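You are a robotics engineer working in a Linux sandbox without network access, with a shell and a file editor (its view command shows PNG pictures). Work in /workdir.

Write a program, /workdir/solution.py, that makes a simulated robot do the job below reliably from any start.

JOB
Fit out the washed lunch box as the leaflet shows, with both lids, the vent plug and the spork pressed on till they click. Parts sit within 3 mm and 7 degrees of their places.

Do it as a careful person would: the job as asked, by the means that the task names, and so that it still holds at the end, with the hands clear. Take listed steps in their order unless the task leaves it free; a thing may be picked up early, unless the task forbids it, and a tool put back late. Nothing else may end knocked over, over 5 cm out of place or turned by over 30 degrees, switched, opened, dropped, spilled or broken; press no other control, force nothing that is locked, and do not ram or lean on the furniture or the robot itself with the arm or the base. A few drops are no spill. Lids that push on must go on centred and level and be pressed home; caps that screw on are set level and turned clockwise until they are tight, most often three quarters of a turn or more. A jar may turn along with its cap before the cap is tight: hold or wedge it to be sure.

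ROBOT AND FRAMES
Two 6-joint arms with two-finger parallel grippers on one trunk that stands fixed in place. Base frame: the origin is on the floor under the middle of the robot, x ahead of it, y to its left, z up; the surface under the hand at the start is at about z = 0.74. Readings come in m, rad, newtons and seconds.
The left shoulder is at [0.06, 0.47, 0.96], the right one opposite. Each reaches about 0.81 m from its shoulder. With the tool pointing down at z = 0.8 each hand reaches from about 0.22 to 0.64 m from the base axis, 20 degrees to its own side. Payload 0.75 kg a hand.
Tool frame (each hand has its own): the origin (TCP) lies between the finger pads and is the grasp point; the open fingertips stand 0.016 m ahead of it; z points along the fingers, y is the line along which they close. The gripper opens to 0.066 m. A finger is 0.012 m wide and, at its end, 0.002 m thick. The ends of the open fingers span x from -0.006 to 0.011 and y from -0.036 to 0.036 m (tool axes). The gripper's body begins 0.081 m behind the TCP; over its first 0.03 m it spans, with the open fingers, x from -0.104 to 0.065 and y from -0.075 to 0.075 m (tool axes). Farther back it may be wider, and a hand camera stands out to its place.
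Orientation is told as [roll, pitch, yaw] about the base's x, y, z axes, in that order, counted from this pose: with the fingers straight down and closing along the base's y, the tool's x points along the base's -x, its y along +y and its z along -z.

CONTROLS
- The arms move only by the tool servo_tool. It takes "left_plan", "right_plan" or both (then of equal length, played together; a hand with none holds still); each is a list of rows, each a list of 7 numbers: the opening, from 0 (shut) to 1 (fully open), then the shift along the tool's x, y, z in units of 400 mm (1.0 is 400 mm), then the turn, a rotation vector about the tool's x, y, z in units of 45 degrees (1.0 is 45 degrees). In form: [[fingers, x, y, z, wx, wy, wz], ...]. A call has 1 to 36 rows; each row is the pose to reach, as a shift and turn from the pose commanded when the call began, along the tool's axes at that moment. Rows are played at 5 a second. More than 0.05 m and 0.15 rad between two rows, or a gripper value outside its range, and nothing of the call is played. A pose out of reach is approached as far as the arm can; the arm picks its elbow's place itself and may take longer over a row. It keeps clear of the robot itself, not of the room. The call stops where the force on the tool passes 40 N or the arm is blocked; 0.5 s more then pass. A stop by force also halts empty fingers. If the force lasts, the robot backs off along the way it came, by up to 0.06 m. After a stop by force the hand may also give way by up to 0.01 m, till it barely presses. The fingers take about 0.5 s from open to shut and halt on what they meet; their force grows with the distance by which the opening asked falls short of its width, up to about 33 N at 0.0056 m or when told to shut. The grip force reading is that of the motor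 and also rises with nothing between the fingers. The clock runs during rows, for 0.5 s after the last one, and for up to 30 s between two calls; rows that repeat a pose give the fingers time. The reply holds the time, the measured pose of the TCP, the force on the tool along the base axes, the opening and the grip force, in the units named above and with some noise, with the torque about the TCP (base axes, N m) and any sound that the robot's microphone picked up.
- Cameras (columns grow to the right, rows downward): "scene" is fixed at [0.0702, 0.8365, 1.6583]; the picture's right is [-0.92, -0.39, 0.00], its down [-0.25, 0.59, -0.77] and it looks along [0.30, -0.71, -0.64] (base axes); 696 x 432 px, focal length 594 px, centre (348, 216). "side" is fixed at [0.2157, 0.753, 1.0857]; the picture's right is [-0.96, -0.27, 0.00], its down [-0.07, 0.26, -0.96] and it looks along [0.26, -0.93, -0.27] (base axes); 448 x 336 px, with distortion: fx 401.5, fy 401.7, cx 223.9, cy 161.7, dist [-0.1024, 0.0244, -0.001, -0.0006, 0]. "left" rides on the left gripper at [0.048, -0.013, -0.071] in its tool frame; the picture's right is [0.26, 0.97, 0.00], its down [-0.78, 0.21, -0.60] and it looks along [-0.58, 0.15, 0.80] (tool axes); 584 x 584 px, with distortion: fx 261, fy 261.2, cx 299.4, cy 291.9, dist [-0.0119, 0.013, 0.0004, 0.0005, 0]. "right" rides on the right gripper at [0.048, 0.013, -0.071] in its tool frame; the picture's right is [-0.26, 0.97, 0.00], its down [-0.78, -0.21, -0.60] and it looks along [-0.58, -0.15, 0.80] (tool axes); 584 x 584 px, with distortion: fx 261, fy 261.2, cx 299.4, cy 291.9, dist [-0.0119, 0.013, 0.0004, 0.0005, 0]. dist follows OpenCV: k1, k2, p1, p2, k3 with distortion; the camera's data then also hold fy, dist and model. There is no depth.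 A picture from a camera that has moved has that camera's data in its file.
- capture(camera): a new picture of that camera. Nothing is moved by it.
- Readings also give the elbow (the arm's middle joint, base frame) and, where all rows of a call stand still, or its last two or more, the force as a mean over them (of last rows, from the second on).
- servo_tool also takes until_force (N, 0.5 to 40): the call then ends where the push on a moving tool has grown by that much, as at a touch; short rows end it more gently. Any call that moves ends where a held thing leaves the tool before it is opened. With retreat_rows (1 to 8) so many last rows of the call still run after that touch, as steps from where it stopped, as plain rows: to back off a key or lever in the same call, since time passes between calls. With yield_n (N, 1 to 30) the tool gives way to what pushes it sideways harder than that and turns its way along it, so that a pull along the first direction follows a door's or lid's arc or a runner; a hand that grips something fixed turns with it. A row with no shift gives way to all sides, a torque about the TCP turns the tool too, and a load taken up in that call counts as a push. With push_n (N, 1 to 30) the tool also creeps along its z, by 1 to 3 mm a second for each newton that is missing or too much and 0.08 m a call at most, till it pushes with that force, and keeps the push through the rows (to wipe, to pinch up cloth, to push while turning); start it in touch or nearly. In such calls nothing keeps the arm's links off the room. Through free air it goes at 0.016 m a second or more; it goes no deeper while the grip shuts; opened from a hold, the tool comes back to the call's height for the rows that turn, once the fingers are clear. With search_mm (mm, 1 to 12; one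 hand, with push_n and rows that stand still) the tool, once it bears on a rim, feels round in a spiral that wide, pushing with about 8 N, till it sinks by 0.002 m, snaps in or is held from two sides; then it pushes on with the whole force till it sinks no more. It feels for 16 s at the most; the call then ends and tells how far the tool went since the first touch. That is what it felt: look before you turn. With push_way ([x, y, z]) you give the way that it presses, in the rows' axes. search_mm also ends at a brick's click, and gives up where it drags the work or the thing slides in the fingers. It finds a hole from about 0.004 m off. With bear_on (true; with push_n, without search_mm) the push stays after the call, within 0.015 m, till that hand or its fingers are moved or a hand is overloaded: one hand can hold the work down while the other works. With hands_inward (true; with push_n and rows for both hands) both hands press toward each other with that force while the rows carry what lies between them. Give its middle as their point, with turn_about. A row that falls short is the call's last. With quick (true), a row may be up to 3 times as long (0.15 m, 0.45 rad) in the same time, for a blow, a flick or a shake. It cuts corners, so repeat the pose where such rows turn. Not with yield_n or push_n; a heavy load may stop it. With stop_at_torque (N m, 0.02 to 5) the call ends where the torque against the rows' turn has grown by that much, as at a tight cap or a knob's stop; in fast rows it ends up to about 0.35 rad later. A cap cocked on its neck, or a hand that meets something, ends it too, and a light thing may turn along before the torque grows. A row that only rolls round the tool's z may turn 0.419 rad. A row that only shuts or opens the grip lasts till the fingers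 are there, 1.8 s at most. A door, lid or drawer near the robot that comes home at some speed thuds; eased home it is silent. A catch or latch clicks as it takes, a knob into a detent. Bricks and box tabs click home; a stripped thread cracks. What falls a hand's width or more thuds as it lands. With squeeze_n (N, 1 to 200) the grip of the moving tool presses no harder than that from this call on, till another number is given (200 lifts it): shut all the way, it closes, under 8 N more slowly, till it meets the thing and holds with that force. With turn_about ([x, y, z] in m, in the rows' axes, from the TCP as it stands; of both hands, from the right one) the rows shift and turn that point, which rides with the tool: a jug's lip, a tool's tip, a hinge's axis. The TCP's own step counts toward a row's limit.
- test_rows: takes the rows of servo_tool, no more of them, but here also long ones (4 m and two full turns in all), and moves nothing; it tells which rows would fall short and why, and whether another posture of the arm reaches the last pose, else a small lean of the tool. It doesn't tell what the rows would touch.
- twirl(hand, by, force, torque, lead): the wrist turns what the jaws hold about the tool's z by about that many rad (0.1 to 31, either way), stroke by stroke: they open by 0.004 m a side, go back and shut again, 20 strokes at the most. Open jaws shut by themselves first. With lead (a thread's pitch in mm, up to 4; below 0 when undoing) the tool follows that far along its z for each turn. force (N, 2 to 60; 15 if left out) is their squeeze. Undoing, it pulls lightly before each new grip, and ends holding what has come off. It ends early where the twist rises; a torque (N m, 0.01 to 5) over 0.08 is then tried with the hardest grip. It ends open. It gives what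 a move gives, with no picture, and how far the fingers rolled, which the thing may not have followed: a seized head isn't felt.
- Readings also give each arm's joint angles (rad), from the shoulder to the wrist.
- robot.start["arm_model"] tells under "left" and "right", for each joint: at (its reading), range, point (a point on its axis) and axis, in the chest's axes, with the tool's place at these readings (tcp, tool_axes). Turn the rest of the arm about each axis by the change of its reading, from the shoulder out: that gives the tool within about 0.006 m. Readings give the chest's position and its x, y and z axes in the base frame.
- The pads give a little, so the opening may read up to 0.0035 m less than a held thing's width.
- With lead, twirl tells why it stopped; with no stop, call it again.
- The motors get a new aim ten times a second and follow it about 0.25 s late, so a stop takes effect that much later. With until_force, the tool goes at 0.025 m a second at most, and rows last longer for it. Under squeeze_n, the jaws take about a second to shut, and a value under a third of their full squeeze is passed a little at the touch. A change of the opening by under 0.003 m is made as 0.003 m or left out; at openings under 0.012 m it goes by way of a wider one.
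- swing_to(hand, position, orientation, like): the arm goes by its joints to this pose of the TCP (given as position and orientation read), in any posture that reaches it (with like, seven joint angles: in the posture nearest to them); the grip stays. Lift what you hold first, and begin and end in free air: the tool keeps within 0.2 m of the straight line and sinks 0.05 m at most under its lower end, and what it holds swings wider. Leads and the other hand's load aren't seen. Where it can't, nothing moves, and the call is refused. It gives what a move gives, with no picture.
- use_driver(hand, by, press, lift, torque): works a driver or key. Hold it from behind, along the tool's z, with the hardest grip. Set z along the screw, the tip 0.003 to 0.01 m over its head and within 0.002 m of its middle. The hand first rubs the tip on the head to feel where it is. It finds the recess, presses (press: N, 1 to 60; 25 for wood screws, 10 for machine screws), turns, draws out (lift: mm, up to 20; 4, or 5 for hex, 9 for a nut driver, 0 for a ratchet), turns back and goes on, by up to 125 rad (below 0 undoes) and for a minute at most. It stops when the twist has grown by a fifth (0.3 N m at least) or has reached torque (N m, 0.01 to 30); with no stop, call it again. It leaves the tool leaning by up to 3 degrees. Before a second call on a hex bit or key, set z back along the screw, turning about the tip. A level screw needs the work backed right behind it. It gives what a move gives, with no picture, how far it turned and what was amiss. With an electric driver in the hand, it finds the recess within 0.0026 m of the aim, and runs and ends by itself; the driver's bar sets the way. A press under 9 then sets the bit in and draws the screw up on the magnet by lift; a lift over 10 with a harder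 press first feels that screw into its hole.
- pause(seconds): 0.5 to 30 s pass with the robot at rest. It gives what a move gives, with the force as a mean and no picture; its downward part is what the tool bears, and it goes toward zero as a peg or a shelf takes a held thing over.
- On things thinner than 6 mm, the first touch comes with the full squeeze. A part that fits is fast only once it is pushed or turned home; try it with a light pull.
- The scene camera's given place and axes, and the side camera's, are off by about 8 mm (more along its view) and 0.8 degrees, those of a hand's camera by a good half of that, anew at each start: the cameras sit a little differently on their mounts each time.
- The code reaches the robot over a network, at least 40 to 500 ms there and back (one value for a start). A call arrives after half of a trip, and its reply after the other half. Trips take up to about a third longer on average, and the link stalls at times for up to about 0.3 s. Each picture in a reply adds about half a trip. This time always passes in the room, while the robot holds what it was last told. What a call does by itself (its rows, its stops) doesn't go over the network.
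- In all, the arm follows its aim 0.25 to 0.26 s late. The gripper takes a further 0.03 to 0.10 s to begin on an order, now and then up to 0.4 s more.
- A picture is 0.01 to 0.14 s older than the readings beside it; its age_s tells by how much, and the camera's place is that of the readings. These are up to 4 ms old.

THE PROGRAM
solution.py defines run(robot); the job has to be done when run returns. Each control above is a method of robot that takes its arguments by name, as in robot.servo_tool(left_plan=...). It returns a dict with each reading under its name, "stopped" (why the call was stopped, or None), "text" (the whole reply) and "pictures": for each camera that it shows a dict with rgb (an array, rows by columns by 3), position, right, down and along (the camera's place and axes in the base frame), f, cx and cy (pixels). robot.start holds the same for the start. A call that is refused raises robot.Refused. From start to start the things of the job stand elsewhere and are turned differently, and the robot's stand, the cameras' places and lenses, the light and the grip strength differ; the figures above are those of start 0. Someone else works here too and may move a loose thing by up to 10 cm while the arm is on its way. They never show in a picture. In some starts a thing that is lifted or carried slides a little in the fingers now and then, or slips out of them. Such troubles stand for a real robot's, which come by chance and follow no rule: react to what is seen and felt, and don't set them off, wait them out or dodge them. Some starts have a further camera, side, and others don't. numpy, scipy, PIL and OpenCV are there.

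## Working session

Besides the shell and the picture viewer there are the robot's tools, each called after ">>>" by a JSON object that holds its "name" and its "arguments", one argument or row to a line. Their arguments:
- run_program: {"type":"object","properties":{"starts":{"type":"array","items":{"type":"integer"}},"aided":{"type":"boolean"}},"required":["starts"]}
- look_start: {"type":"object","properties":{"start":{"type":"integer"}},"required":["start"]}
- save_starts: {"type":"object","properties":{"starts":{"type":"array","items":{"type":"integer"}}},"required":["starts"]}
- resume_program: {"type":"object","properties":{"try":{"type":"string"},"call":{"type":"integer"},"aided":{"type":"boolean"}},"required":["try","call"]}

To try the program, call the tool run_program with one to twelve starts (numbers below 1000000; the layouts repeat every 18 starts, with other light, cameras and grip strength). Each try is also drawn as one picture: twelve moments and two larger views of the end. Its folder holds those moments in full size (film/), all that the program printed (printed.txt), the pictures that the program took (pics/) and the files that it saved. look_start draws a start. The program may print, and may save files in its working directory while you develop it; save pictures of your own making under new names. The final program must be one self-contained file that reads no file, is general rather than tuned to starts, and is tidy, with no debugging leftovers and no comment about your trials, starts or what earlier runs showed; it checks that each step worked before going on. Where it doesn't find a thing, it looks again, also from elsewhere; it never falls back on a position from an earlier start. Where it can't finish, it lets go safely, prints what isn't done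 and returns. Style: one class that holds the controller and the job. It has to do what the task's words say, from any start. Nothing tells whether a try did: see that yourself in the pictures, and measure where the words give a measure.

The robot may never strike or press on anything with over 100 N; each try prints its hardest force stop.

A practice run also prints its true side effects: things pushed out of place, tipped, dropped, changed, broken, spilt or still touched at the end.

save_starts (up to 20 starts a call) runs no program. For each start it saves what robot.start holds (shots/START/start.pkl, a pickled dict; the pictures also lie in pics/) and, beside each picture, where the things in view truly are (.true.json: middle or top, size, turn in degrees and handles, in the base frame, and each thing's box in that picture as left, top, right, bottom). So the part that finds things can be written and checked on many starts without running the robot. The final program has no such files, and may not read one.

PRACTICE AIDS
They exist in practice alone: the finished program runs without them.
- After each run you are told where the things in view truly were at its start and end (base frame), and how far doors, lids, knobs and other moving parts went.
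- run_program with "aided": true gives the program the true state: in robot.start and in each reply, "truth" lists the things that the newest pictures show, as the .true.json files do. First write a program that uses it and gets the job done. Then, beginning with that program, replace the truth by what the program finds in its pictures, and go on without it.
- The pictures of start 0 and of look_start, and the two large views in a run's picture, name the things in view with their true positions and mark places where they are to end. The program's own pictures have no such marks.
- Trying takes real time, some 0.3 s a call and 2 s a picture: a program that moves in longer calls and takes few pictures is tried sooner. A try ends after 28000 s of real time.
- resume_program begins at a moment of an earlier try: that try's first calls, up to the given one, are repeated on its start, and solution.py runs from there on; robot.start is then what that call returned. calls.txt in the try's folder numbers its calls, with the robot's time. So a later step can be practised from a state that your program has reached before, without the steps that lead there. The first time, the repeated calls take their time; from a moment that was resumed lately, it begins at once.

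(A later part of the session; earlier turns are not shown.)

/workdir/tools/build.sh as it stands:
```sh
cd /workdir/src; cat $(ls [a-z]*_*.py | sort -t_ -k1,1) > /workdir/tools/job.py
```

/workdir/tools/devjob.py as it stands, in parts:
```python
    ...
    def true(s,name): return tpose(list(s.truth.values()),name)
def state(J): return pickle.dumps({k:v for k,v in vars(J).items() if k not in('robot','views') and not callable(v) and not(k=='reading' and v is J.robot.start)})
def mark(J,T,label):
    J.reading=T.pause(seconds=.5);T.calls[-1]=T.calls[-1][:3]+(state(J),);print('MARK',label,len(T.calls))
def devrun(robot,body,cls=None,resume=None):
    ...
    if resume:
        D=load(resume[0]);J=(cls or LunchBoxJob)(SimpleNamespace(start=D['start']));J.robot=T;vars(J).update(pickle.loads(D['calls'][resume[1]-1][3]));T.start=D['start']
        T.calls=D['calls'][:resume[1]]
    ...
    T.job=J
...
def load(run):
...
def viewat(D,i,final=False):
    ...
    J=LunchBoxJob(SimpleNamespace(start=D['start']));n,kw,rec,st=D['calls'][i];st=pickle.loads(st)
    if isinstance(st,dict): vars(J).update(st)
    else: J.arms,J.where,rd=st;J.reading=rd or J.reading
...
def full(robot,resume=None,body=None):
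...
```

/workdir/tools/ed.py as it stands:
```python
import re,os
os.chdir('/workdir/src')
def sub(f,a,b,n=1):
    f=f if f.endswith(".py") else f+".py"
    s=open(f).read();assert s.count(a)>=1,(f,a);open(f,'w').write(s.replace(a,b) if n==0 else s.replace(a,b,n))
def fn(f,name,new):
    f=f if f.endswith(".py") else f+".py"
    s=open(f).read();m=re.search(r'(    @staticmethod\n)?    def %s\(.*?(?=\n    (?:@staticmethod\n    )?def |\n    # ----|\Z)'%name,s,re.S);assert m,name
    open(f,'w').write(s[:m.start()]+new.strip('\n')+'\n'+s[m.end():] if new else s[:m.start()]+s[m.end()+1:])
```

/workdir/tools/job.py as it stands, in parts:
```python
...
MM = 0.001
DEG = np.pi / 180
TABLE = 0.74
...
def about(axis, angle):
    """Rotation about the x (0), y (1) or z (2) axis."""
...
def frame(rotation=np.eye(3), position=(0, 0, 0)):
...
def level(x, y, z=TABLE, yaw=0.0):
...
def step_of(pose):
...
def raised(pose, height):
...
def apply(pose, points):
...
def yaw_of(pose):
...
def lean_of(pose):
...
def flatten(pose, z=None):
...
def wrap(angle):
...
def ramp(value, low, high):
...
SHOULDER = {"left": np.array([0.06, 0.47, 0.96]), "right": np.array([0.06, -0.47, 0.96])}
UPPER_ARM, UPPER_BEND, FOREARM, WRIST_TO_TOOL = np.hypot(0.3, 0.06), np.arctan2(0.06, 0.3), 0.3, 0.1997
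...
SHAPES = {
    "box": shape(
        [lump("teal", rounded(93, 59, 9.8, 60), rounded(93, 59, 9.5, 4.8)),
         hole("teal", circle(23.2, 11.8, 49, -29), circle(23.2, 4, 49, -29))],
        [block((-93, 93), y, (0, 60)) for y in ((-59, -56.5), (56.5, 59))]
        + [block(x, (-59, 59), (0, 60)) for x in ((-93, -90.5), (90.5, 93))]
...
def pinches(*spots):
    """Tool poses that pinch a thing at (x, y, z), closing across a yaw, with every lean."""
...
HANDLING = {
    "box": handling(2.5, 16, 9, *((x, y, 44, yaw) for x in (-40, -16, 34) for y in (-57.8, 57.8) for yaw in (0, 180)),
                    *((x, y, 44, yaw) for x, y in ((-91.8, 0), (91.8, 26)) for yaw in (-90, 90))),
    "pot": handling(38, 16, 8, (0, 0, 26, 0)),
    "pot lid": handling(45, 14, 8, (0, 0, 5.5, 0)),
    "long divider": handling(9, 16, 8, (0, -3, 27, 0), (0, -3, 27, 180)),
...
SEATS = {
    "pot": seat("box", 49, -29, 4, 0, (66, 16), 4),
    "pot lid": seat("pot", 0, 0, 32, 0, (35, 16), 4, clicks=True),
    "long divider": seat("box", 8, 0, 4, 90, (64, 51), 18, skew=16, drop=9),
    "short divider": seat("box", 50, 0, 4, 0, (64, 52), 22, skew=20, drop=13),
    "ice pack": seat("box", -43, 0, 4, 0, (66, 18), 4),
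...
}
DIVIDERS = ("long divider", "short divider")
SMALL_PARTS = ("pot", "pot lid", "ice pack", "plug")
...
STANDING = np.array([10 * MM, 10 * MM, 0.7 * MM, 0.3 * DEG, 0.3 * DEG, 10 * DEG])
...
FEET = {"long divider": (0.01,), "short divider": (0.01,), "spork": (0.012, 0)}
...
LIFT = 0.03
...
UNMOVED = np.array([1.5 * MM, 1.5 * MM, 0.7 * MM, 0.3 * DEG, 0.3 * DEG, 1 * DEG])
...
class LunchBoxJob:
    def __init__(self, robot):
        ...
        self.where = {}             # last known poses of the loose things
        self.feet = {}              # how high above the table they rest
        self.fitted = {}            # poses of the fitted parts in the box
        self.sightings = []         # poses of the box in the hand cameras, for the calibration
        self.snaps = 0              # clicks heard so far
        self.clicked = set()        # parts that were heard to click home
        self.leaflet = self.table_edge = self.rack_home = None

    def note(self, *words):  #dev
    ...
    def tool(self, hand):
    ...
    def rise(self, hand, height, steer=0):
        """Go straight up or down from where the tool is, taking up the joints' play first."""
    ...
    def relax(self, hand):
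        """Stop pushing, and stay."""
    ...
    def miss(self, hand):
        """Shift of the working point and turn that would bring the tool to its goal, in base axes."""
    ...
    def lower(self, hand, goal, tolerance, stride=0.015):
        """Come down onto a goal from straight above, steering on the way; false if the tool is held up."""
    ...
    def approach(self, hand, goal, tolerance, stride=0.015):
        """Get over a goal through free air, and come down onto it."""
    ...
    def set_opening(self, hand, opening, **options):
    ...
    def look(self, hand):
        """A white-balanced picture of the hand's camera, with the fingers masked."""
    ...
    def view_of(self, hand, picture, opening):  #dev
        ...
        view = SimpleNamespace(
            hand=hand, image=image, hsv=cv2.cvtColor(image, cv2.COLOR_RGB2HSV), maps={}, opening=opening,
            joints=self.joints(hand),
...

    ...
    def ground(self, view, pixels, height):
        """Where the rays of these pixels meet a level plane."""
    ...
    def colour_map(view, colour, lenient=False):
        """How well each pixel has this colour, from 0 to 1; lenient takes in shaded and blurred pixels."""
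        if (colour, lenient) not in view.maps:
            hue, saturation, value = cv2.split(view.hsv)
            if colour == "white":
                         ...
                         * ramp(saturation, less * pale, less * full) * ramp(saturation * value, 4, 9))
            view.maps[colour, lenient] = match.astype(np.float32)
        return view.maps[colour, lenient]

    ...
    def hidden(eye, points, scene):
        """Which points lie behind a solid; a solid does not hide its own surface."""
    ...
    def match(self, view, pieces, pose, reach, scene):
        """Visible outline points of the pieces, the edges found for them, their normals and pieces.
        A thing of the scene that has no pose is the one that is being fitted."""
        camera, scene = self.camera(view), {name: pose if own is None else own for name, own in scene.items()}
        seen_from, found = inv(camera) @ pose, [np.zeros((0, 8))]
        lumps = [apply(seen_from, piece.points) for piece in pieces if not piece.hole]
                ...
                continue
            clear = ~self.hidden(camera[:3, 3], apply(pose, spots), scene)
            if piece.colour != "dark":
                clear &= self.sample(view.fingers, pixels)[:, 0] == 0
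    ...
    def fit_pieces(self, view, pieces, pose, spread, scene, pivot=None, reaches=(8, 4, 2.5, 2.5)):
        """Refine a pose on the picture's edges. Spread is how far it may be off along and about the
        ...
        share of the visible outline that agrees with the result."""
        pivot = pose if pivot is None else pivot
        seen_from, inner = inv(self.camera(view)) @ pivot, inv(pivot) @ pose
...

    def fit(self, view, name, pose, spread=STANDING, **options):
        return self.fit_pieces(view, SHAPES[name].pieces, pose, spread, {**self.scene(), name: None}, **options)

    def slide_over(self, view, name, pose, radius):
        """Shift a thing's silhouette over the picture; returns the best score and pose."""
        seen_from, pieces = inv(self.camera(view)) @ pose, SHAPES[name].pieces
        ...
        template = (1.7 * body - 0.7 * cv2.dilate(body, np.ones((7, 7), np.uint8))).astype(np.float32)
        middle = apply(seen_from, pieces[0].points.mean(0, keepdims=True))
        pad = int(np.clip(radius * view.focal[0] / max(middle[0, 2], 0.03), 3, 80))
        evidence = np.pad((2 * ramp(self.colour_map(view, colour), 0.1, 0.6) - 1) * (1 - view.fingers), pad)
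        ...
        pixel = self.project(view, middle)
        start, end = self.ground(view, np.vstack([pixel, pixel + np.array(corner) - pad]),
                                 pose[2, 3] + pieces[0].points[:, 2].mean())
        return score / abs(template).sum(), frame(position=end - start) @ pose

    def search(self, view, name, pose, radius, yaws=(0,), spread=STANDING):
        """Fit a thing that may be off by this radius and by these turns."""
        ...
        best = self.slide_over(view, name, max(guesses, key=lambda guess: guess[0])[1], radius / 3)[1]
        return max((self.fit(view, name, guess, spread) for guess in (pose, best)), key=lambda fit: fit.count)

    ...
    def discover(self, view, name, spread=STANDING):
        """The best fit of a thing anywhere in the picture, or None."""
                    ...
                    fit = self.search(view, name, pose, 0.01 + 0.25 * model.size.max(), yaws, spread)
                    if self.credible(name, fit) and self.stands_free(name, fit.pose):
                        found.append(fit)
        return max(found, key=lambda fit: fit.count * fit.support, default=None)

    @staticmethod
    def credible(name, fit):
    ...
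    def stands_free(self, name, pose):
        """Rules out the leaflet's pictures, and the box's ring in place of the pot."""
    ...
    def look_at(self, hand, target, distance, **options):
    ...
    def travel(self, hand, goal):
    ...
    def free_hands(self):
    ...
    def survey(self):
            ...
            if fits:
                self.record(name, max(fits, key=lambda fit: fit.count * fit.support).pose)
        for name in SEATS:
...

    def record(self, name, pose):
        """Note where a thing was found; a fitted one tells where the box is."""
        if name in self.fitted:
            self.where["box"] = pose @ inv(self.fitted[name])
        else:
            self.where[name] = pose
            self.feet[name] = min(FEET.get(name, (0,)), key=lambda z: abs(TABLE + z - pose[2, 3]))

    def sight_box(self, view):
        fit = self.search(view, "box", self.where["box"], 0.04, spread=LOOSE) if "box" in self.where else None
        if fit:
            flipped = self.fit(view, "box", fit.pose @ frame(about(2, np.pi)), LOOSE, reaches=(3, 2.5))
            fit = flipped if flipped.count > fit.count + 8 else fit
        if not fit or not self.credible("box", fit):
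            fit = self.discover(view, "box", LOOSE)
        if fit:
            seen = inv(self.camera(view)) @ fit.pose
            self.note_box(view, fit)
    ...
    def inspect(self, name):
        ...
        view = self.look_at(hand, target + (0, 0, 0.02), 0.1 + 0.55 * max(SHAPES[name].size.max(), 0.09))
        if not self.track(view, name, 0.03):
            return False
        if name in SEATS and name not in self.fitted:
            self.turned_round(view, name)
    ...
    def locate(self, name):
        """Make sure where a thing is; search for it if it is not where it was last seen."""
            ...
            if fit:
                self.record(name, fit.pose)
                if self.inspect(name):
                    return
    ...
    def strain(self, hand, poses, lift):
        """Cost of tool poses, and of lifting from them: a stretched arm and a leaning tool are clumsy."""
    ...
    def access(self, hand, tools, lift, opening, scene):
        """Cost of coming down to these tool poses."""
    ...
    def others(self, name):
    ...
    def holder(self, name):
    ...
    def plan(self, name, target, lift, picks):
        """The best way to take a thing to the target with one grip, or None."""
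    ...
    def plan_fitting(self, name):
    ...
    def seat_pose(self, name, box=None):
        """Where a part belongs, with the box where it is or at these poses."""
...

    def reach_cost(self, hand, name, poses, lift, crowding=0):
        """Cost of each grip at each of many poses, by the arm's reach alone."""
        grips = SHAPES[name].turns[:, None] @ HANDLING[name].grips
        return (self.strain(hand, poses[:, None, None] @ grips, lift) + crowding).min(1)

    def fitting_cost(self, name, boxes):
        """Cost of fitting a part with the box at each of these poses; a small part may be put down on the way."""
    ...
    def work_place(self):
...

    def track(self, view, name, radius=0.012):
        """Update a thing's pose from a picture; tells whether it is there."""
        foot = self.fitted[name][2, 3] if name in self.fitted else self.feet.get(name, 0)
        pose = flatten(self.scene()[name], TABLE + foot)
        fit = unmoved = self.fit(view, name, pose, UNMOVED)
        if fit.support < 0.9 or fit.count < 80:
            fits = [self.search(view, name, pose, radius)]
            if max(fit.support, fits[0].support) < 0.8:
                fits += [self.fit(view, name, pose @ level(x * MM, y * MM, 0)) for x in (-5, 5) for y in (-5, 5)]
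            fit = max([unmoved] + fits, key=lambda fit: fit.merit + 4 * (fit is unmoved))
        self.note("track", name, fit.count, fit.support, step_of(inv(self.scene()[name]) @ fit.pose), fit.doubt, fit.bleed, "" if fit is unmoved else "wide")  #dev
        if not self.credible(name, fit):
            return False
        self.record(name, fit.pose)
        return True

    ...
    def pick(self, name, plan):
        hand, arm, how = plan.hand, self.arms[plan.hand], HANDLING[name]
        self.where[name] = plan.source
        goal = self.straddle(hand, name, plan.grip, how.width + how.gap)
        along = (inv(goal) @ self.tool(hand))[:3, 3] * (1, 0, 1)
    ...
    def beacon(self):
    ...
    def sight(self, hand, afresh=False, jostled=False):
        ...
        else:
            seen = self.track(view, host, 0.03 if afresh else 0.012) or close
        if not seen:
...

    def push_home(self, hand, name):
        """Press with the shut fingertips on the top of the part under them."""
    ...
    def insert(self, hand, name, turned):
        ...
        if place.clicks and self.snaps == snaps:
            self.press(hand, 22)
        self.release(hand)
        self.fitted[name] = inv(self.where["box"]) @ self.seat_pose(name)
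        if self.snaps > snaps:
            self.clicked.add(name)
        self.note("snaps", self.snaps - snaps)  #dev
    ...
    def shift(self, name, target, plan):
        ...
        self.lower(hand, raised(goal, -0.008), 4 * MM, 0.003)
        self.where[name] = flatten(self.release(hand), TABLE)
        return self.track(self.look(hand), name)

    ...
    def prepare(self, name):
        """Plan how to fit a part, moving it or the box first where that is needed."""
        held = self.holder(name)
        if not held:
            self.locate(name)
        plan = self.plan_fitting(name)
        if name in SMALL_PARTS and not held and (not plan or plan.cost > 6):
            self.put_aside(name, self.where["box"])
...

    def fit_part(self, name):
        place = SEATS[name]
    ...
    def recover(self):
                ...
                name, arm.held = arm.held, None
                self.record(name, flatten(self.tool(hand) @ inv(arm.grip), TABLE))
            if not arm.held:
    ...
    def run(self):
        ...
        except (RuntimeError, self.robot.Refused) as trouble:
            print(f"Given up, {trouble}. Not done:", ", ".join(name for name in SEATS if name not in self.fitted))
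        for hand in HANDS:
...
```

View /workdir/view/a.png

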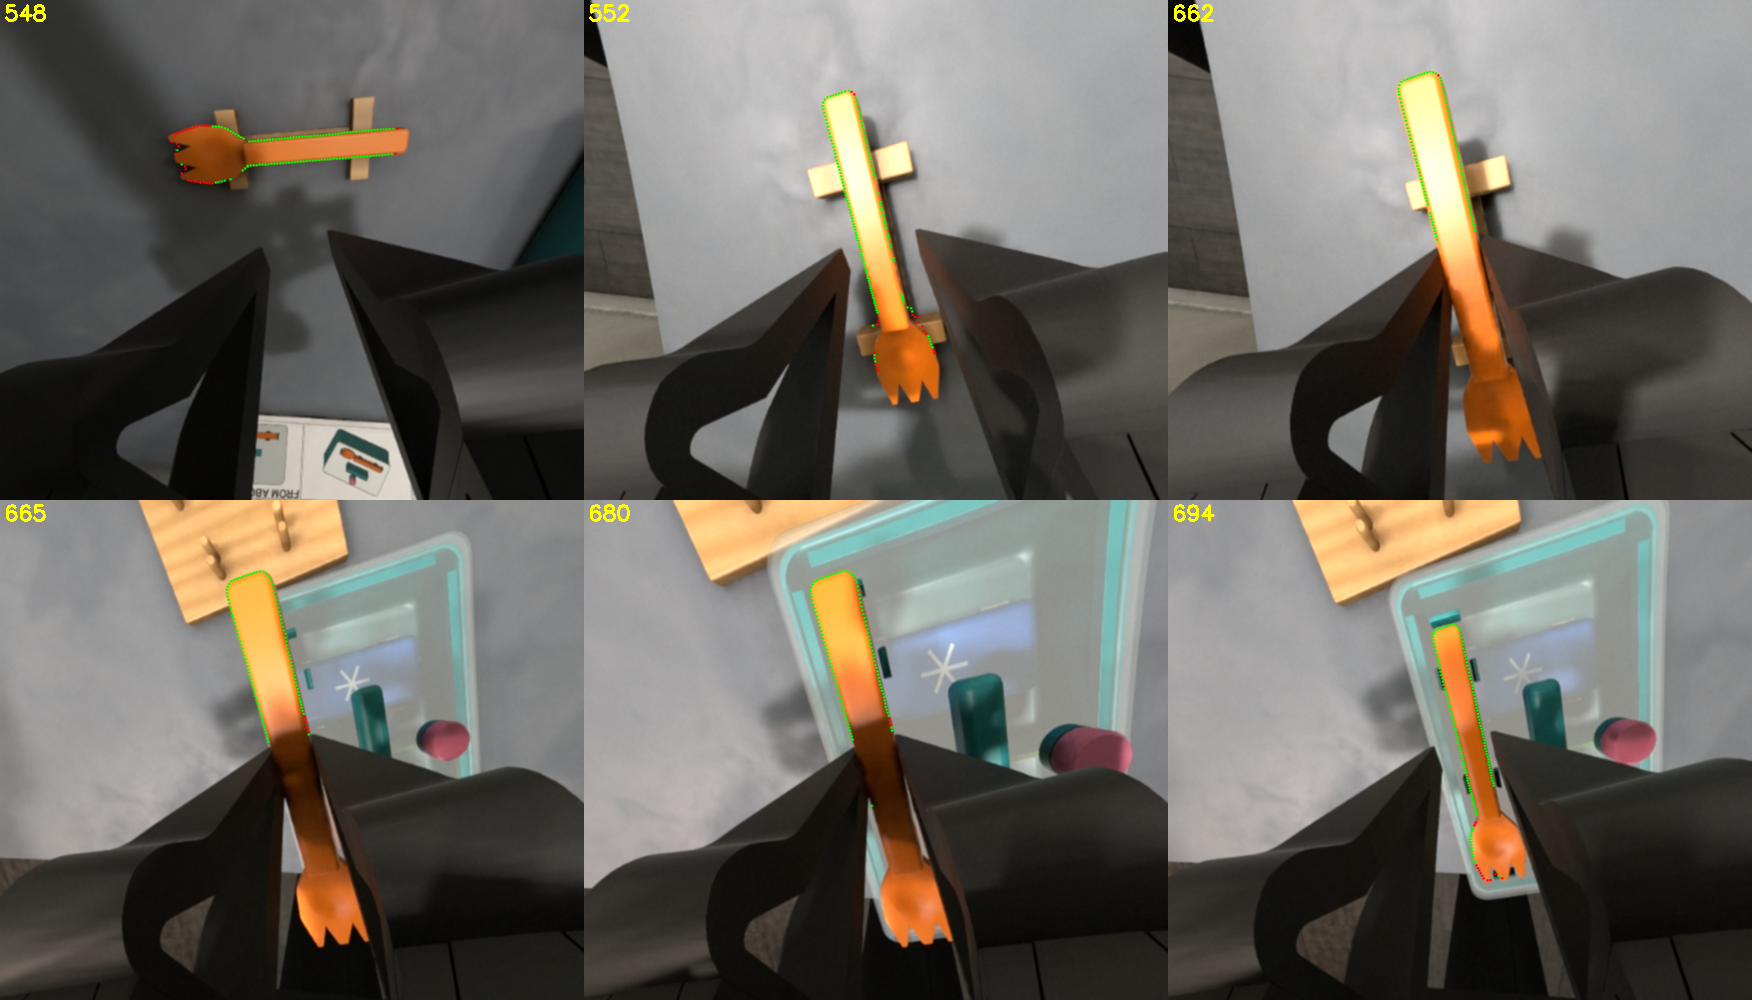

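```bash
cd /workdir/tools; cat > /tmp/e4.py <<'E'
from ed import *
# memory
sub('c_core','''        self.feet = {}              # how high above the table they rest
''','''        self.lying = {}             # how they rest: their poses over a level frame on the table
''')
sub('c_core','''        self.leaflet = self.table_edge = self.rack_home = None
''','''        self.mapped, self.maps = None, {}       # the picture last searched for colours, and its colour maps
        self.leaflet = self.table_edge = self.rack_home = None
''')
sub('c_core',' maps={}, opening=opening,',' opening=opening,')
sub('c_core','''    @staticmethod
    def colour_map(view, colour, lenient=False):''','''    def colour_map(self, view, colour, lenient=False):''')
sub('c_core','''        if (colour, lenient) not in view.maps:
''','''        if view is not self.mapped:
            self.mapped, self.maps = view, {}
        if (colour, lenient) not in self.maps:
''')
sub('c_core','view.maps[','self.maps[',0)
fn('e_plan','strain','''    def strain(self, hand, poses, lift, grips=np.eye(4)):
        """Cost of tool poses, or of grips on things at these poses, and of lifting from them:
        a stretched arm and a leaning tool are clumsy."""
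        wrist = (poses[..., :3, :] @ (grips @ (0, 0, -WRIST_TO_TOOL, 1))[..., None])[..., 0]
        wrist -= SHOULDER[hand] + self.arms[hand].errors[6:9]
        stretch = np.maximum(norm(wrist, axis=-1), norm(wrist + (0, 0, lift), axis=-1))
        cost = (np.maximum(stretch - 0.56, 0) / 0.015) ** 2 + 12 * (1 + (poses[..., 2, :] * grips[..., 2]).sum(-1))
        return np.where(stretch < 0.6, cost, np.inf)
''')
fn('e_plan','reach_cost','''    def reach_cost(self, hand, name, poses, lift, crowding=0):
        """Cost of each grip at each of many poses, by the arm's reach alone."""
        grips = SHAPES[name].turns[:, None] @ HANDLING[name].grips
        return np.concatenate([(self.strain(hand, batch[:, None, None], lift, grips) + crowding).min(1)
                               for batch in np.array_split(poses, 1 + len(poses) // 200)])
''')
# own solids hide only holes; the ring is not to be seen behind the pot
sub('c_core','''        """Visible outline points of the pieces, the edges found for them, their normals and pieces.
        A thing of the scene that has no pose is the one that is being fitted."""
        camera, scene = self.camera(view), {name: pose if own is None else own for name, own in scene.items()}
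''','''        """Visible outline points of the pieces, the edges found for them, their normals and pieces.
        A thing of the scene that has no pose is the one that is being fitted; it can hide its own holes."""
        camera = self.camera(view)
''')
sub('c_core','''            clear = ~self.hidden(camera[:3, 3], apply(pose, spots), scene)
''','''            screens = {name: pose if own is None else own for name, own in scene.items() if own is not None or piece.hole}
            clear = ~self.hidden(camera[:3, 3], apply(pose, spots), screens)
''')
fn('c_core','fit','''    def fit(self, view, name, pose, spread=STANDING, **options):
        """Fit a thing's shape; the ring in the box is not to be seen once the pot stands in it."""
        pieces = SHAPES[name].pieces[:1 if name == "box" and self.fitted else None]
        return self.fit_pieces(view, pieces, pose, spread, {**self.scene(), name: None}, **options)
''')
sub('c_core','pivot = pose if pivot is None else pivot','pivot = flatten(pose) if pivot is None else pivot')
sub('c_core','''        middle = apply(seen_from, pieces[0].points.mean(0, keepdims=True))
''','''        centre = pieces[0].points.mean(0, keepdims=True)
        middle = apply(seen_from, centre)
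''')
sub('c_core','''        start, end = self.ground(view, np.vstack([pixel, pixel + np.array(corner) - pad]),
                                 pose[2, 3] + pieces[0].points[:, 2].mean())
''','''        start, end = self.ground(view, np.vstack([pixel, pixel + np.array(corner) - pad]), apply(pose, centre)[0, 2])
''')
sub('c_core','for guess in (pose, best)), key=lambda fit: fit.count)','for guess in (pose, best)), key=lambda fit: fit.merit)')
# attitudes
sub('d_survey','''                    if self.credible(name, fit) and self.stands_free(name, fit.pose):
                        found.append(fit)
        return max(found, key=lambda fit: fit.count * fit.support, default=None)
''','''                    if self.credible(name, fit) and self.stands_free(name, fit.pose):
                        fit.upright = flatten(fit.pose, TABLE + foot)
                        found.append(fit)
        return max(found, key=lambda fit: fit.merit, default=None)
''')
sub('d_survey','''self.record(name, max(fits, key=lambda fit: fit.count * fit.support).pose)''','''self.lay(name, max(fits, key=lambda fit: fit.merit).upright)''')
fn('d_survey','record','''    def record(self, name, pose):
        """Note where a thing was found; a fitted one tells where the box is."""
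        if name in self.fitted:
            self.where["box"] = pose @ inv(self.fitted[name])
        else:
            self.where[name] = pose

    def lay(self, name, pose):
        """Note where a thing is, and that this is how it rests."""
        self.lying[name] = inv(flatten(pose, TABLE)) @ pose
        self.record(name, pose)

    def at_rest(self, name):
        """A thing's last known place, at the height and with the tilt at which it rests."""
        lying = self.fitted[name] if name in self.fitted else self.lying.get(name, np.eye(4))
        return flatten(self.scene()[name] @ inv(lying), TABLE) @ lying
''')
sub('d_survey','''        if not self.track(view, name, 0.03):
            return False
''','''        fit = self.discover(view, name) if len(FEET.get(name, ())) > 1 else None
        if fit:
            self.lay(name, fit.upright)
        if not self.track(view, name, 0.03):
            return False
''')
sub('d_survey','''                self.record(name, fit.pose)
                if self.inspect''','''                self.lay(name, fit.upright)
                if self.inspect''')
fn('f_hand','track','''    def track(self, view, name, radius=0.012):
        """Update a thing's pose from a picture, searching within the radius; tells whether it is there."""
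        pose = self.at_rest(name)
        fit = unmoved = self.fit(view, name, pose, UNMOVED)
        if radius and (fit.support < 0.9 or fit.count < 80):
            fits = [self.search(view, name, pose, radius)]
            if max(fit.support, fits[0].support) < 0.8:
                fits += [self.fit(view, name, level(x * MM, y * MM, 0) @ pose) for x in (-5, 5) for y in (-5, 5)]
            fit = max([unmoved] + fits, key=lambda fit: fit.merit + 4 * (fit is unmoved))
        self.note("track", name, fit.count, fit.support, step_of(inv(self.scene()[name]) @ fit.pose), fit.doubt, fit.bleed, "" if fit is unmoved else "wide")  #dev
        if not self.credible(name, fit):
            return False
        self.record(name, fit.pose)
        return True
''')
sub('f_hand','''seen = self.track(view, host, 0.03 if afresh else 0.012) or close''','''seen = self.track(view, host, 0 if close else 0.03 if afresh else 0.012) or close''')
sub('f_hand','''        self.where[name] = flatten(self.release(hand), TABLE)
''','''        self.lay(name, flatten(self.release(hand), TABLE))
''')
sub('f_hand','''        self.where[name] = plan.source
''','''        self.lying[name] = self.lying.get(name, np.eye(4)) @ inv(self.where[name]) @ plan.source
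        self.where[name] = plan.source
''')
# gentle release
fn('f_hand','release','''    def release(self, hand, gently=False):
        """Let go and draw the hand up; returns where the thing was left. A part that was pressed
        and has not clicked is let go gently, or it would spring out."""
        arm, how = self.arms[hand], HANDLING[self.arms[hand].held]
        self.relax(hand)
        pose = arm.goal @ inv(arm.grip)
        arm.held = arm.grip = None
        if gently:
            self.rise(hand, 0.0015)
            self.note("  eased", self.miss(hand), self.reading[hand + "_wrist_force"])  #dev
            self.set_opening(hand, 0, squeeze_n=1.5)
            self.note("  loosened", self.miss(hand), self.reading[hand + "_wrist_force"], self.reading[hand + "_gripper_force"], self.reading[hand + "_width"] / MM)  #dev
        self.set_opening(hand, how.width + how.release, squeeze_n=200)
        self.rise(hand, 0.045)
        arm.goal = raised(arm.goal, 0.045)
        return pose
''')
sub('f_hand','''        self.release(hand)
        self.fitted''','''        self.release(hand, gently=place.clicks and self.snaps == snaps)
        self.fitted''')
sub('g_job','''self.record(name, flatten(self.tool(hand) @ inv(arm.grip), TABLE))''','''self.lay(name, flatten(self.tool(hand) @ inv(arm.grip), TABLE))''')
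E
PYTHONPATH=. python /tmp/e4.py; sh build.sh; sed -i "s/if k not in('robot','views')/if k not in('robot','views','mapped','maps')/" devjob.py
python - <<'E'
import re
s=open('/workdir/tools/devjob.py').read()
s=s.replace("vars(J).update(pickle.loads(D['calls'][resume[1]-1][3]));","upgrade(J,pickle.loads(D['calls'][resume[1]-1][3]));").replace("if isinstance(st,dict): vars(J).update(st)","if isinstance(st,dict): upgrade(J,st)")
s=s.replace("def mark(","def upgrade(J,st):\n    vars(J).update(st)\n    for n,z in st.get('feet',{}).items(): J.lying.setdefault(n,raised(np.eye(4),z))\ndef mark(",1)
open('/workdir/tools/devjob.py','w').write(s)
E
python show.py 022_start10 1.0 397:box 403:box 411:box 416:box 436:box 445:box 448:box 454:box 476:box | cut -c1-130
cat > v7.py <<'E'
from devjob import *
import resource
D=load('022_start2');J=LunchBoxJob(SimpleNamespace(start=D['start']));upgrade(J,pickle.loads(D['calls'][49][3]));del D
print(resource.getrusage(0).ru_maxrss/1e3);t=time.time();r=J.work_place();print(r,time.time()-t,resource.getrusage(0).ru_maxrss/1e3)
E
python v7.py
```

```text
[397] track box 98 0.98 [-0.5  0.3  1.   0.5 -0.2 -0.2] [0.2 0.2 0.3 0.2 0.2 0.1] 0.04 
[403] track box 93 0.94 [ 0.2 -0.1 -0.1  0.1  0.2  0. ] [0.6 0.9 0.5 0.2 0.2 0.3] -0.01 
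[411] track box 72 0.9 [ 1.4 -2.2  1.3 -0.1 -0.3  0.1] [0.6 0.9 0.5 0.3 0.2 0.3] -0.11 
[416] track box 83 0.9 [ 0.5 -1.9  0.5  0.8 -0.1 -1. ] [0.6 0.9 0.5 0.2 0.2 0.3] -0.09 
[436] track box 93 0.94 [-0.2 -0.1  0.3 -0.1 -0.1  0.1] [0.6 0.9 0.5 0.3 0.2 0.3] -0.04 
[445] track box 89 0.92 [-0.5  0.1 -0.9  1.   0.  -1.1] [0.6 0.9 0.5 0.2 0.2 0.3] -0.02 
[448] track box 90 0.94 [-0.1 -0.4  0.4  0.2 -0.3 -0.2] [0.6 0.9 0.5 0.3 0.2 0.3] -0.05 
[454] track box 85 0.89 [-1.3  0.3 -0.8  0.8 -0.1 -1.2] [0.6 0.9 0.5 0.2 0.2 0.3] -0.0 
[476] track box 83 0.92 [ 0.1 -0.3 -0.4  0.6  0.5 -0.8] [0.6 0.9 0.5 0.2 0.2 0.3] -0.01 
160.62
(array([[-0.7, -0.7,  0. ,  0.5],
       [ 0.7, -0.7,  0. , -0.1],
       [ 0. ,  0. ,  1. ,  0.7],
       [ 0. ,  0. ,  0. ,  1. ]]), ['pot lid']) 7.465045213699341 170.488
```

```bash
cd /workdir/tools; cat > /tmp/e5.py <<'E'
from ed import *
sub('b_shapes','''DIVIDERS = (''','''PRESSING = {name: pinches(*((x, 0, top + 3, yaw) for yaw in range(90, 450, every))) for name, x, top, every in (
    ("pot lid", 0, 12, 30), ("long divider", 0, 48, 180), ("short divider", 0, 48, 180),
    ("lid", 0, 34, 30), ("plug", 0, 20, 30), ("spork", -14, 11.5, 90))}
DIVIDERS = (''')
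sub('c_core','''        self.clicked = set()        # parts that were heard to click home
''','''        self.clicked = set()        # parts that were heard to click home
        self.done = []              # parts that were seen to sit in their places
''')
fn('f_hand','push_home','''    def push_home(self, name):
        """Press with the shut fingertips on the top of a part that has entered its place."""
        tools = self.scene()[name] @ PRESSING[name]
        costs = {hand: self.access(hand, tools, LIFT, 0, self.others(name)) + 8 * ramp(-tools[:, 2, 2], 1, 0.7)
                 + 0.2 * norm(tools - self.arms[hand].goal, axis=(1, 2)) for hand in self.free_hands()}
        hand = min(costs, key=lambda hand: costs[hand].min())
        if np.isinf(costs[hand].min()):
            raise RuntimeError(f"the {name} cannot be pressed")
        arm, spot, snaps = self.arms[hand], PRESSING[name][costs[hand].argmin()], self.snaps
        self.set_opening(hand, 0)
        self.travel(hand, raised(self.scene()[name] @ spot, LIFT))
        if not self.track(self.look(hand), self.beacon()):
            raise RuntimeError(f"the {self.beacon()} is not where it was")
        goal = self.scene()[name] @ spot
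        self.approach(hand, raised(goal, 0.009), 1 * MM)
        self.lower(hand, raised(goal, -0.008 - SEATS[name].drop), 3 * MM, 0.003)
        self.press(hand, 38 if SEATS[name].clicks else 10)
        self.relax(hand)
        self.rise(hand, LIFT)
        arm.goal = raised(goal, LIFT)
        if self.snaps > snaps:
            self.clicked.add(name)
''')
fn('f_hand','measure','''    def measure(self, name, roll=0.0):
        """Look how a part lies in its place; tells whether it is there. A divider, which may have
        jammed in its guides, is looked at from the side."""
        seat, jams = self.seat_pose(name), [(0, 0)]
        target = seat[:3, 3] + (0, 0, 0.03)
        hand = min(self.free_hands(), key=lambda hand: norm(target - self.arms[hand].goal[:3, 3]))
        if name in DIVIDERS:
            outward = target - SHOULDER[hand]
            target = target - 0.08 * np.sign(outward @ seat[:3, 1]) * np.cos(roll) * seat[:3, 1]
            roll = wrap(2 * (yaw_of(seat) - np.arctan2(outward[1], outward[0]))) / 2
            jams += [(height, tilt) for height in (3, 6, 9, 12, 16) for tilt in (0, -5, 5)]
        view = self.look_at(hand, target, 0.17, roll=roll)
        if not self.track(view, self.beacon(), 0.03):
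            raise RuntimeError(f"the {self.beacon()} is not where it was")
        seat = self.seat_pose(name)
        fits = [self.fit(view, name, raised(seat, height * MM) @ frame(about(1, tilt * DEG)),
                         GUIDED if name in DIVIDERS else SEATED, reaches=(4, 3, 2.5)) for height, tilt in jams]
        if name not in DIVIDERS:
            fits.append(self.search(view, name, seat, 0.015, spread=SEATED * (4, 4, 1, 1, 1, 3)))
        fit = max(fits, key=lambda fit: fit.merit * (1.15 if fit is fits[0] else 1))
        self.note("measure", name, fits[0].count, fits[0].support, fit.count, fit.support, step_of(inv(seat) @ fit.pose), fit.doubt)  #dev
        if fit.support < 0.4 or fit.count < 12:
            return False
        if name not in self.clicked:
            self.fitted[name] = inv(self.where["box"]) @ fit.pose
        return True

    def is_near_seat(self, name, shift, height, angle):
        """Whether a part is within this shift, height and angle of its place."""
        offsets = inv(self.seat_pose(name) @ SHAPES[name].turns) @ self.scene()[name]
        twist = abs(yaw_of(offsets)).min() if SHAPES[name].symmetry else 0
        return (norm(offsets[0, :2, 3]) < shift and abs(offsets[0, 2, 3]) < height
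                and np.hypot(twist, lean_of(offsets[0])) < angle)
''')
fn('g_job','fit_part','''    def sits(self, name):
        return name in self.clicked if SEATS[name].clicks else self.is_near_seat(name, 2.5 * MM, 2.5 * MM, 5 * DEG)

    def has_entered(self, name):
        return name in PRESSING and self.is_near_seat(name, 3.5 * MM, SEATS[name].within + 2 * MM, 10 * DEG)

    def fit_part(self, name):
        """Put a part in, press it home where that is needed, and see that it sits."""
        if name not in self.fitted and not self.holder(name):
            self.locate(name)
            if self.sits(name) or self.has_entered(name):
                self.fitted[name] = inv(self.where["box"]) @ self.where.pop(name)
        if name not in self.fitted:
            plan = self.prepare(name)
            self.note("=====", name, plan.hand, plan.cost, np.degrees(np.arcsin(plan.grip[2, 0])))  #dev
            if not self.holder(name):
                self.pick(name, plan)
            self.insert(plan.hand, name, plan.turn)
        for pushes in range(3):
            if not (self.measure(name) or self.measure(name, np.pi) or name in self.clicked):
                break
            if self.sits(name):
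                self.done.append(name)
                return
            if pushes == 2 or not self.has_entered(name):
                break
            self.push_home(name)
        self.lay(name, self.where["box"] @ self.fitted.pop(name))
        raise RuntimeError(f"the {name} does not sit in its place")
''')
sub('g_job','''        held = self.holder(name)
        if not held:
            self.locate(name)
        plan = self.plan_fitting(name)
        if name in SMALL_PARTS and not held and''','''        plan = self.plan_fitting(name)
        if name in SMALL_PARTS and not self.holder(name) and''')
sub('g_job','if name not in self.fitted))','if name not in self.done))')
sub('f_hand','self.press(hand, 22)','self.press(hand, 26)')
E
PYTHONPATH=. python /tmp/e5.py; sh build.sh; grep -n "def seat_pose" -A8 job.py; grep -n "def beacon" -A3 job.py; cat > /workdir/solution.py <<'E'
import sys; sys.path.insert(0,'/workdir/tools')
from devjob import *
def run(robot): full(robot,('022_start10',553))
E
```

```text
1116:    def seat_pose(self, name, box=None):
1117-        """Where a part belongs, with the box where it is or at these poses."""
1118-        host = SEATS[name].host
1119-        if host == "box":
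1120-            return (self.where["box"] if box is None else box) @ SEATS[name].pose
1121-        return (self.scene()[host] if box is None else self.seat_pose(host, box)) @ SEATS[name].pose
1122-
1123-    @staticmethod
1124-    def apart(name, poses, other, pose):
1391:    def beacon(self):
1392-        """The thing by which the box is located."""
1393-        return "lid" if "lid" in self.fitted else "box"
1394-
```

```bash
cd /workdir/tools; cat > /tmp/e6.py <<'E'
from ed import *
sub('g_job','''                self.done.append(name)
''','''                self.fitted[name] = inv(self.where["box"]) @ self.seat_pose(name)
                self.done.append(name)
''')
E
PYTHONPATH=. python /tmp/e6.py; sh build.sh; sed -i 's/self.press(hand, 26)/self.press(hand, 15)/' job.py
```

```text
(no output)
```

>>> {"name": "resume_program", "arguments": {
  "try": "022_start10",
  "call": 553,
  "aided": true
}}

```text
start 10: the program ran to its end; ended at 1526 s after 444 calls; force stops 6, the hardest at 47 N; side effects: none; picture: runs/023_start10/film.png
truly, at the start (base frame, m): lunch box middle [0.509, -0.091, 0.77], turned -179.0 degrees; dressing pot middle [0.318, 0.125, 0.76], turned 62.0 degrees; long divider middle [0.577, 0.12, 0.774], turned -104.0 degrees; short divider middle [0.537, 0.129, 0.774], turned -104.0 degrees; ice pack middle [0.428, 0.322, 0.751], turned 163.0 degrees; dressing pot lid middle [0.329, 0.021, 0.746], turned -21.0 degrees; lunch box lid middle [0.481, -0.3, 0.757], turned -88.0 degrees; vent plug middle [0.36, -0.051, 0.75], turned -153.0 degrees; spork middle [0.326, -0.249, 0.757], turned -78.0 degrees; spork rest middle [0.325, -0.244, 0.746], turned -78.0 degrees; peg rack middle [0.559, 0.124, 0.755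], turned -104.0 degrees
truly, at the end (base frame, m): lunch box middle [0.381, 0.02, 0.77], turned -150.0 degrees; dressing pot middle [0.324, 0.021, 0.764], turned 58.0 degrees; long divider middle [0.372, 0.014, 0.768], turned -60.0 degrees; short divider middle [0.338, -0.005, 0.768], turned -150.0 degrees; ice pack middle [0.417, 0.041, 0.755], turned -149.0 degrees; dressing pot lid middle [0.324, 0.021, 0.782], turned -30.0 degrees; lunch box lid middle [0.381, 0.02, 0.811], turned -150.0 degrees; vent plug middle [0.402, -0.009, 0.822], turned 11.0 degrees; spork middle [0.326, -0.249, 0.757], turned -78.0 degrees; juice jug middle [0.37, 0.556, 0.774], turned -90.0 degrees; dust cover middle [0.545, 0.575, 0.778], turned -90.0 degrees; spork rest middle [0.325, -0.244, 0.746], turned -78.0 degrees
 does not sit in its place
Setback: the plug does not sit in its place
Setback: the plug does not sit in its place
Setback: the plug does not sit in its place
Setback: the plug does not sit in its place
Setback: the plug does not sit in its place
Setback: the plug does not sit in its place
Given up, too many setbacks. Not done: pot, pot lid, long divider, short divider, ice pack, lid, plug, spork
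```

```bash
cd /workdir; grep -v -E "lowered|track|grip plug" runs/023_start10/full.txt | awk -F'[][]' '$2>=578 && $2<=700 || /Setback/' | grep -v -E "^\[6[5-9].\]     down" | cut -c1-130 | head -90
```

```text
[580]     down [-1.6 -1.9 -8.5  0.   0.2  0.3] [1.3, 0.7, 1.1]
[581]     down [-0.3 -0.2 -3.2  0.6 -0.2 -0.1] [0.5, 0.8, 0.0]
[582]     down [ 0.2  0.5  1.   0.7 -0.1 -0.2] [0.5, 1.0, 1.6]
[583] line up 30.0 [ 0.3  0.5  1.   0.7 -0.1 -0.2]
[584]     down [-0.3 -0.  -7.3  0.6 -0.2 -0.2] [0.9, 1.0, 1.3]
[585]     down [-0.6 -0.3 -3.9  0.6 -0.2  0.1] [1.2, 0.5, 1.7]
[586]     down [-0.2 -0.1  0.5  0.6 -0.2  0.1] [1.5, 0.4, 1.5]
[587] line up 14.0 [-0.2 -0.2  0.5  0.5 -0.1  0.2]
[588]     down [  0.2   0.7 -19.2   0.5  -0.1   0.2] [1.1, 1.8, 1.4]
[589]     down [  0.1   0.6 -14.6   0.6  -0.3  -0.1] [-0.8, -0.8, 0.2]
[590]     down [  0.2   0.4 -13.4   0.6  -0.2  -0.1] [-1.0, -1.4, 3.9]
[591]     down [ -0.8  -0.1 -12.7   0.4  -0.1  -0.1] [-1.5, -2.1, 5.7]
[592] sunk 4.81 [ 0.7 -0.3  4.7 -0.3  0.3  0.1]
[593]   press [ -1.1  -0.5 -11.9   0.3   0.   -0.1] [0.6, -1.4, 12.7]
[594]   press [ -1.2  -0.6 -11.8   0.1   0.1  -0.1] [-0.2, -0.4, 16.8]
[596]   eased [-0.2 -0.6 -0.2 -0.2  0.1 -0. ] [3.2, 3.5, 1.0]
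[597]   loosened [ 0.1 -0.2 -0.7 -0.1  0.1  0. ] [1.0, 1.4, 0.2] 3.1 19.3
[599] snaps 0
[601] measure plug 0 0.0 0 0.0 [ 0.  0.  0. -0. -0. -0.] [1.5 1.5 0.5 0.2 0.2 2. ]
[603] measure plug 0 0.0 0 0.0 [ 0.  0.  0. -0. -0. -0.] [1.5 1.5 0.5 0.2 0.2 2. ]
Setback: the plug does not sit in its place
[611] ===== plug left 0.58 -10.0
[618]     down [-1.7 -0.2 -8.7  0.3  0.2 -0.1] [1.1, -0.4, 0.0]
[619]     down [-1.5 -0.7 -5.7  0.3  0.2 -0.1] [0.4, -0.7, 0.9]
[620]     down [-0.6 -1.4 -1.4  0.2  0.2 -0.1] [0.2, -0.3, 1.1]
[621]     down [ 0.6 -1.2 -4.2  0.2  0.2 -0.1] [-0.1, -0.3, 1.9]
[622]     down [ 0.7 -1.6  0.8  0.3  0.3 -0.2] [1.3, -0.4, 1.4]
[627] closed 18.4 [-0.5 -0.   0.7] -1.09 33.5
[629]   other 37 0.79 [-1.8 -0.1  6.8  0.1 -0.3 -0. ]
[631]   other 33 0.75 [ 0.2 -0.  -0.3  0.   0.2 -0. ]
[632]     down [-0.4  0.5 -9.2  0.2  0.5  0.1] [0.8, -0.5, 0.5]
[633]     down [-0.3  0.8 -6.   0.2  0.5  0.1] [-1.0, -1.0, 1.0]
[634]     down [-0.2  0.1 -2.2  0.2  0.5  0.1] [0.4, -1.2, 1.1]
[635]     down [ 0.3 -0.3 -0.9  0.2  0.5  0.1] [1.1, -0.3, 1.6]
[636]   other 30 0.65 [ 0.  -0.3  0.6 -0.   0.2 -0. ]
[636] line up 30.0 [ 0.5 -0.3 -0.9  0.3  0.3  0.1]
[637]     down [ 0.4 -0.4 -5.9  0.1  0.1 -0.1] [0.6, -0.4, 0.2]
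[638]     down [ 0.8 -0.8 -0.8  0.2  0.1 -0.1] [0.6, 0.9, 2.2]
[640]   other 32 0.68 [-1.   0.3  5.4 -0.  -0.2  0. ]
[640] line up 14.0 [ 0.5 -0.2 -0.2  0.3  0.3 -0.1]
[641]     down [  0.2  -0.  -20.3   0.5   0.5  -0.1] [0.5, -1.2, 0.2]
[642]     down [  0.4  -0.5 -17.8   0.5   0.6  -0.1] [0.1, 0.1, 0.8]
[643]     down [  0.3  -0.4 -13.6   0.6   0.6  -0.1] [1.2, 0.5, 4.9]
[644]     down [ -0.3   0.4 -13.6   0.8   0.8  -0.2] [-0.7, 1.4, 8.8]
[645]     down [ -0.6   0.8 -13.4   0.9   1.    0.3] [-3.6, 5.6, 8.8]
[646]     down [ -1.    0.8 -13.3   0.9   1.    0.3] [-1.7, 3.0, 11.7]
[647]   other 34 0.76 [ 0.5 -0.4 -1.   0.   3.5 -0. ]
[647] sunk 5.63 [ 1.2  0.4  5.3  0.4 -1.2 -0.3]
[648]   press [ -1.3   1.7 -13.5   1.1   1.1   0.3] [-1.9, 2.0, 13.8]
[649]   press [ -1.4   1.8 -13.4   1.2   1.1   0.2] [0.3, 1.3, 16.0]
[651]   eased [ 0.6  0.2 -0.1  0.2 -0.2 -0.1] [1.9, -2.5, -0.1]
[652]   loosened [ 1.  -1.3 -0.3 -0.3 -0.3 -0.1] [0.2, 0.0, -0.9] 4.0 19.3
[654] snaps 0
[656] measure plug 37 0.9 37 0.9 [-0.5  1.6 -0.1  0.   0.  -0.2] [0.1 0.2 0.5 0.2 0.2 1.9]
[666]   press [ -1.3  -1.  -17.2  -0.2   0.   -0.1] [-0.1, -1.3, 10.6]
[667]   press [ -1.4  -0.9 -17.2  -0.2   0.   -0.1] [1.5, 0.5, 15.5]
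[668]   press [ -1.4  -0.9 -17.2  -0.2   0.   -0.1] [0.8, 1.2, 17.5]
[669]   press [ -1.5  -0.8 -17.2  -0.3   0.1  -0. ] [-0.9, -1.8, 19.2]
[670]   press [ -1.5  -0.7 -17.2  -0.2   0.   -0.1] [-0.1, -0.5, 21.8]
[671]   press [ -1.6  -0.6 -17.1  -0.4  -0.1   0. ] [1.1, 1.7, 28.5]
[672]   press [ -1.5  -0.5 -17.2  -0.3  -0.2   0. ] [1.0, 0.5, 28.0]
[673]   press [ -1.6  -0.3 -17.3  -0.3  -0.2   0. ] [-0.1, -0.1, 34.1]
[674] STOPPED stopped in row 2 (right hand): the force on the tool passed its limit at 41 N (the readings are from after the stop)
[679] measure plug 28 0.7 33 0.82 [-4.4 -3.9  0.   0.   0.   0.7] [0.2 0.1 0.5 0.2 0.2 4.5]
Setback: the plug does not sit in its place
[687] ===== plug left 0.4 -10.0
Setback: the plug does not sit in its place
Setback: the plug does not sit in its place
Setback: the plug does not sit in its place
Setback: the plug does not sit in its place
Setback: the plug does not sit in its place
```

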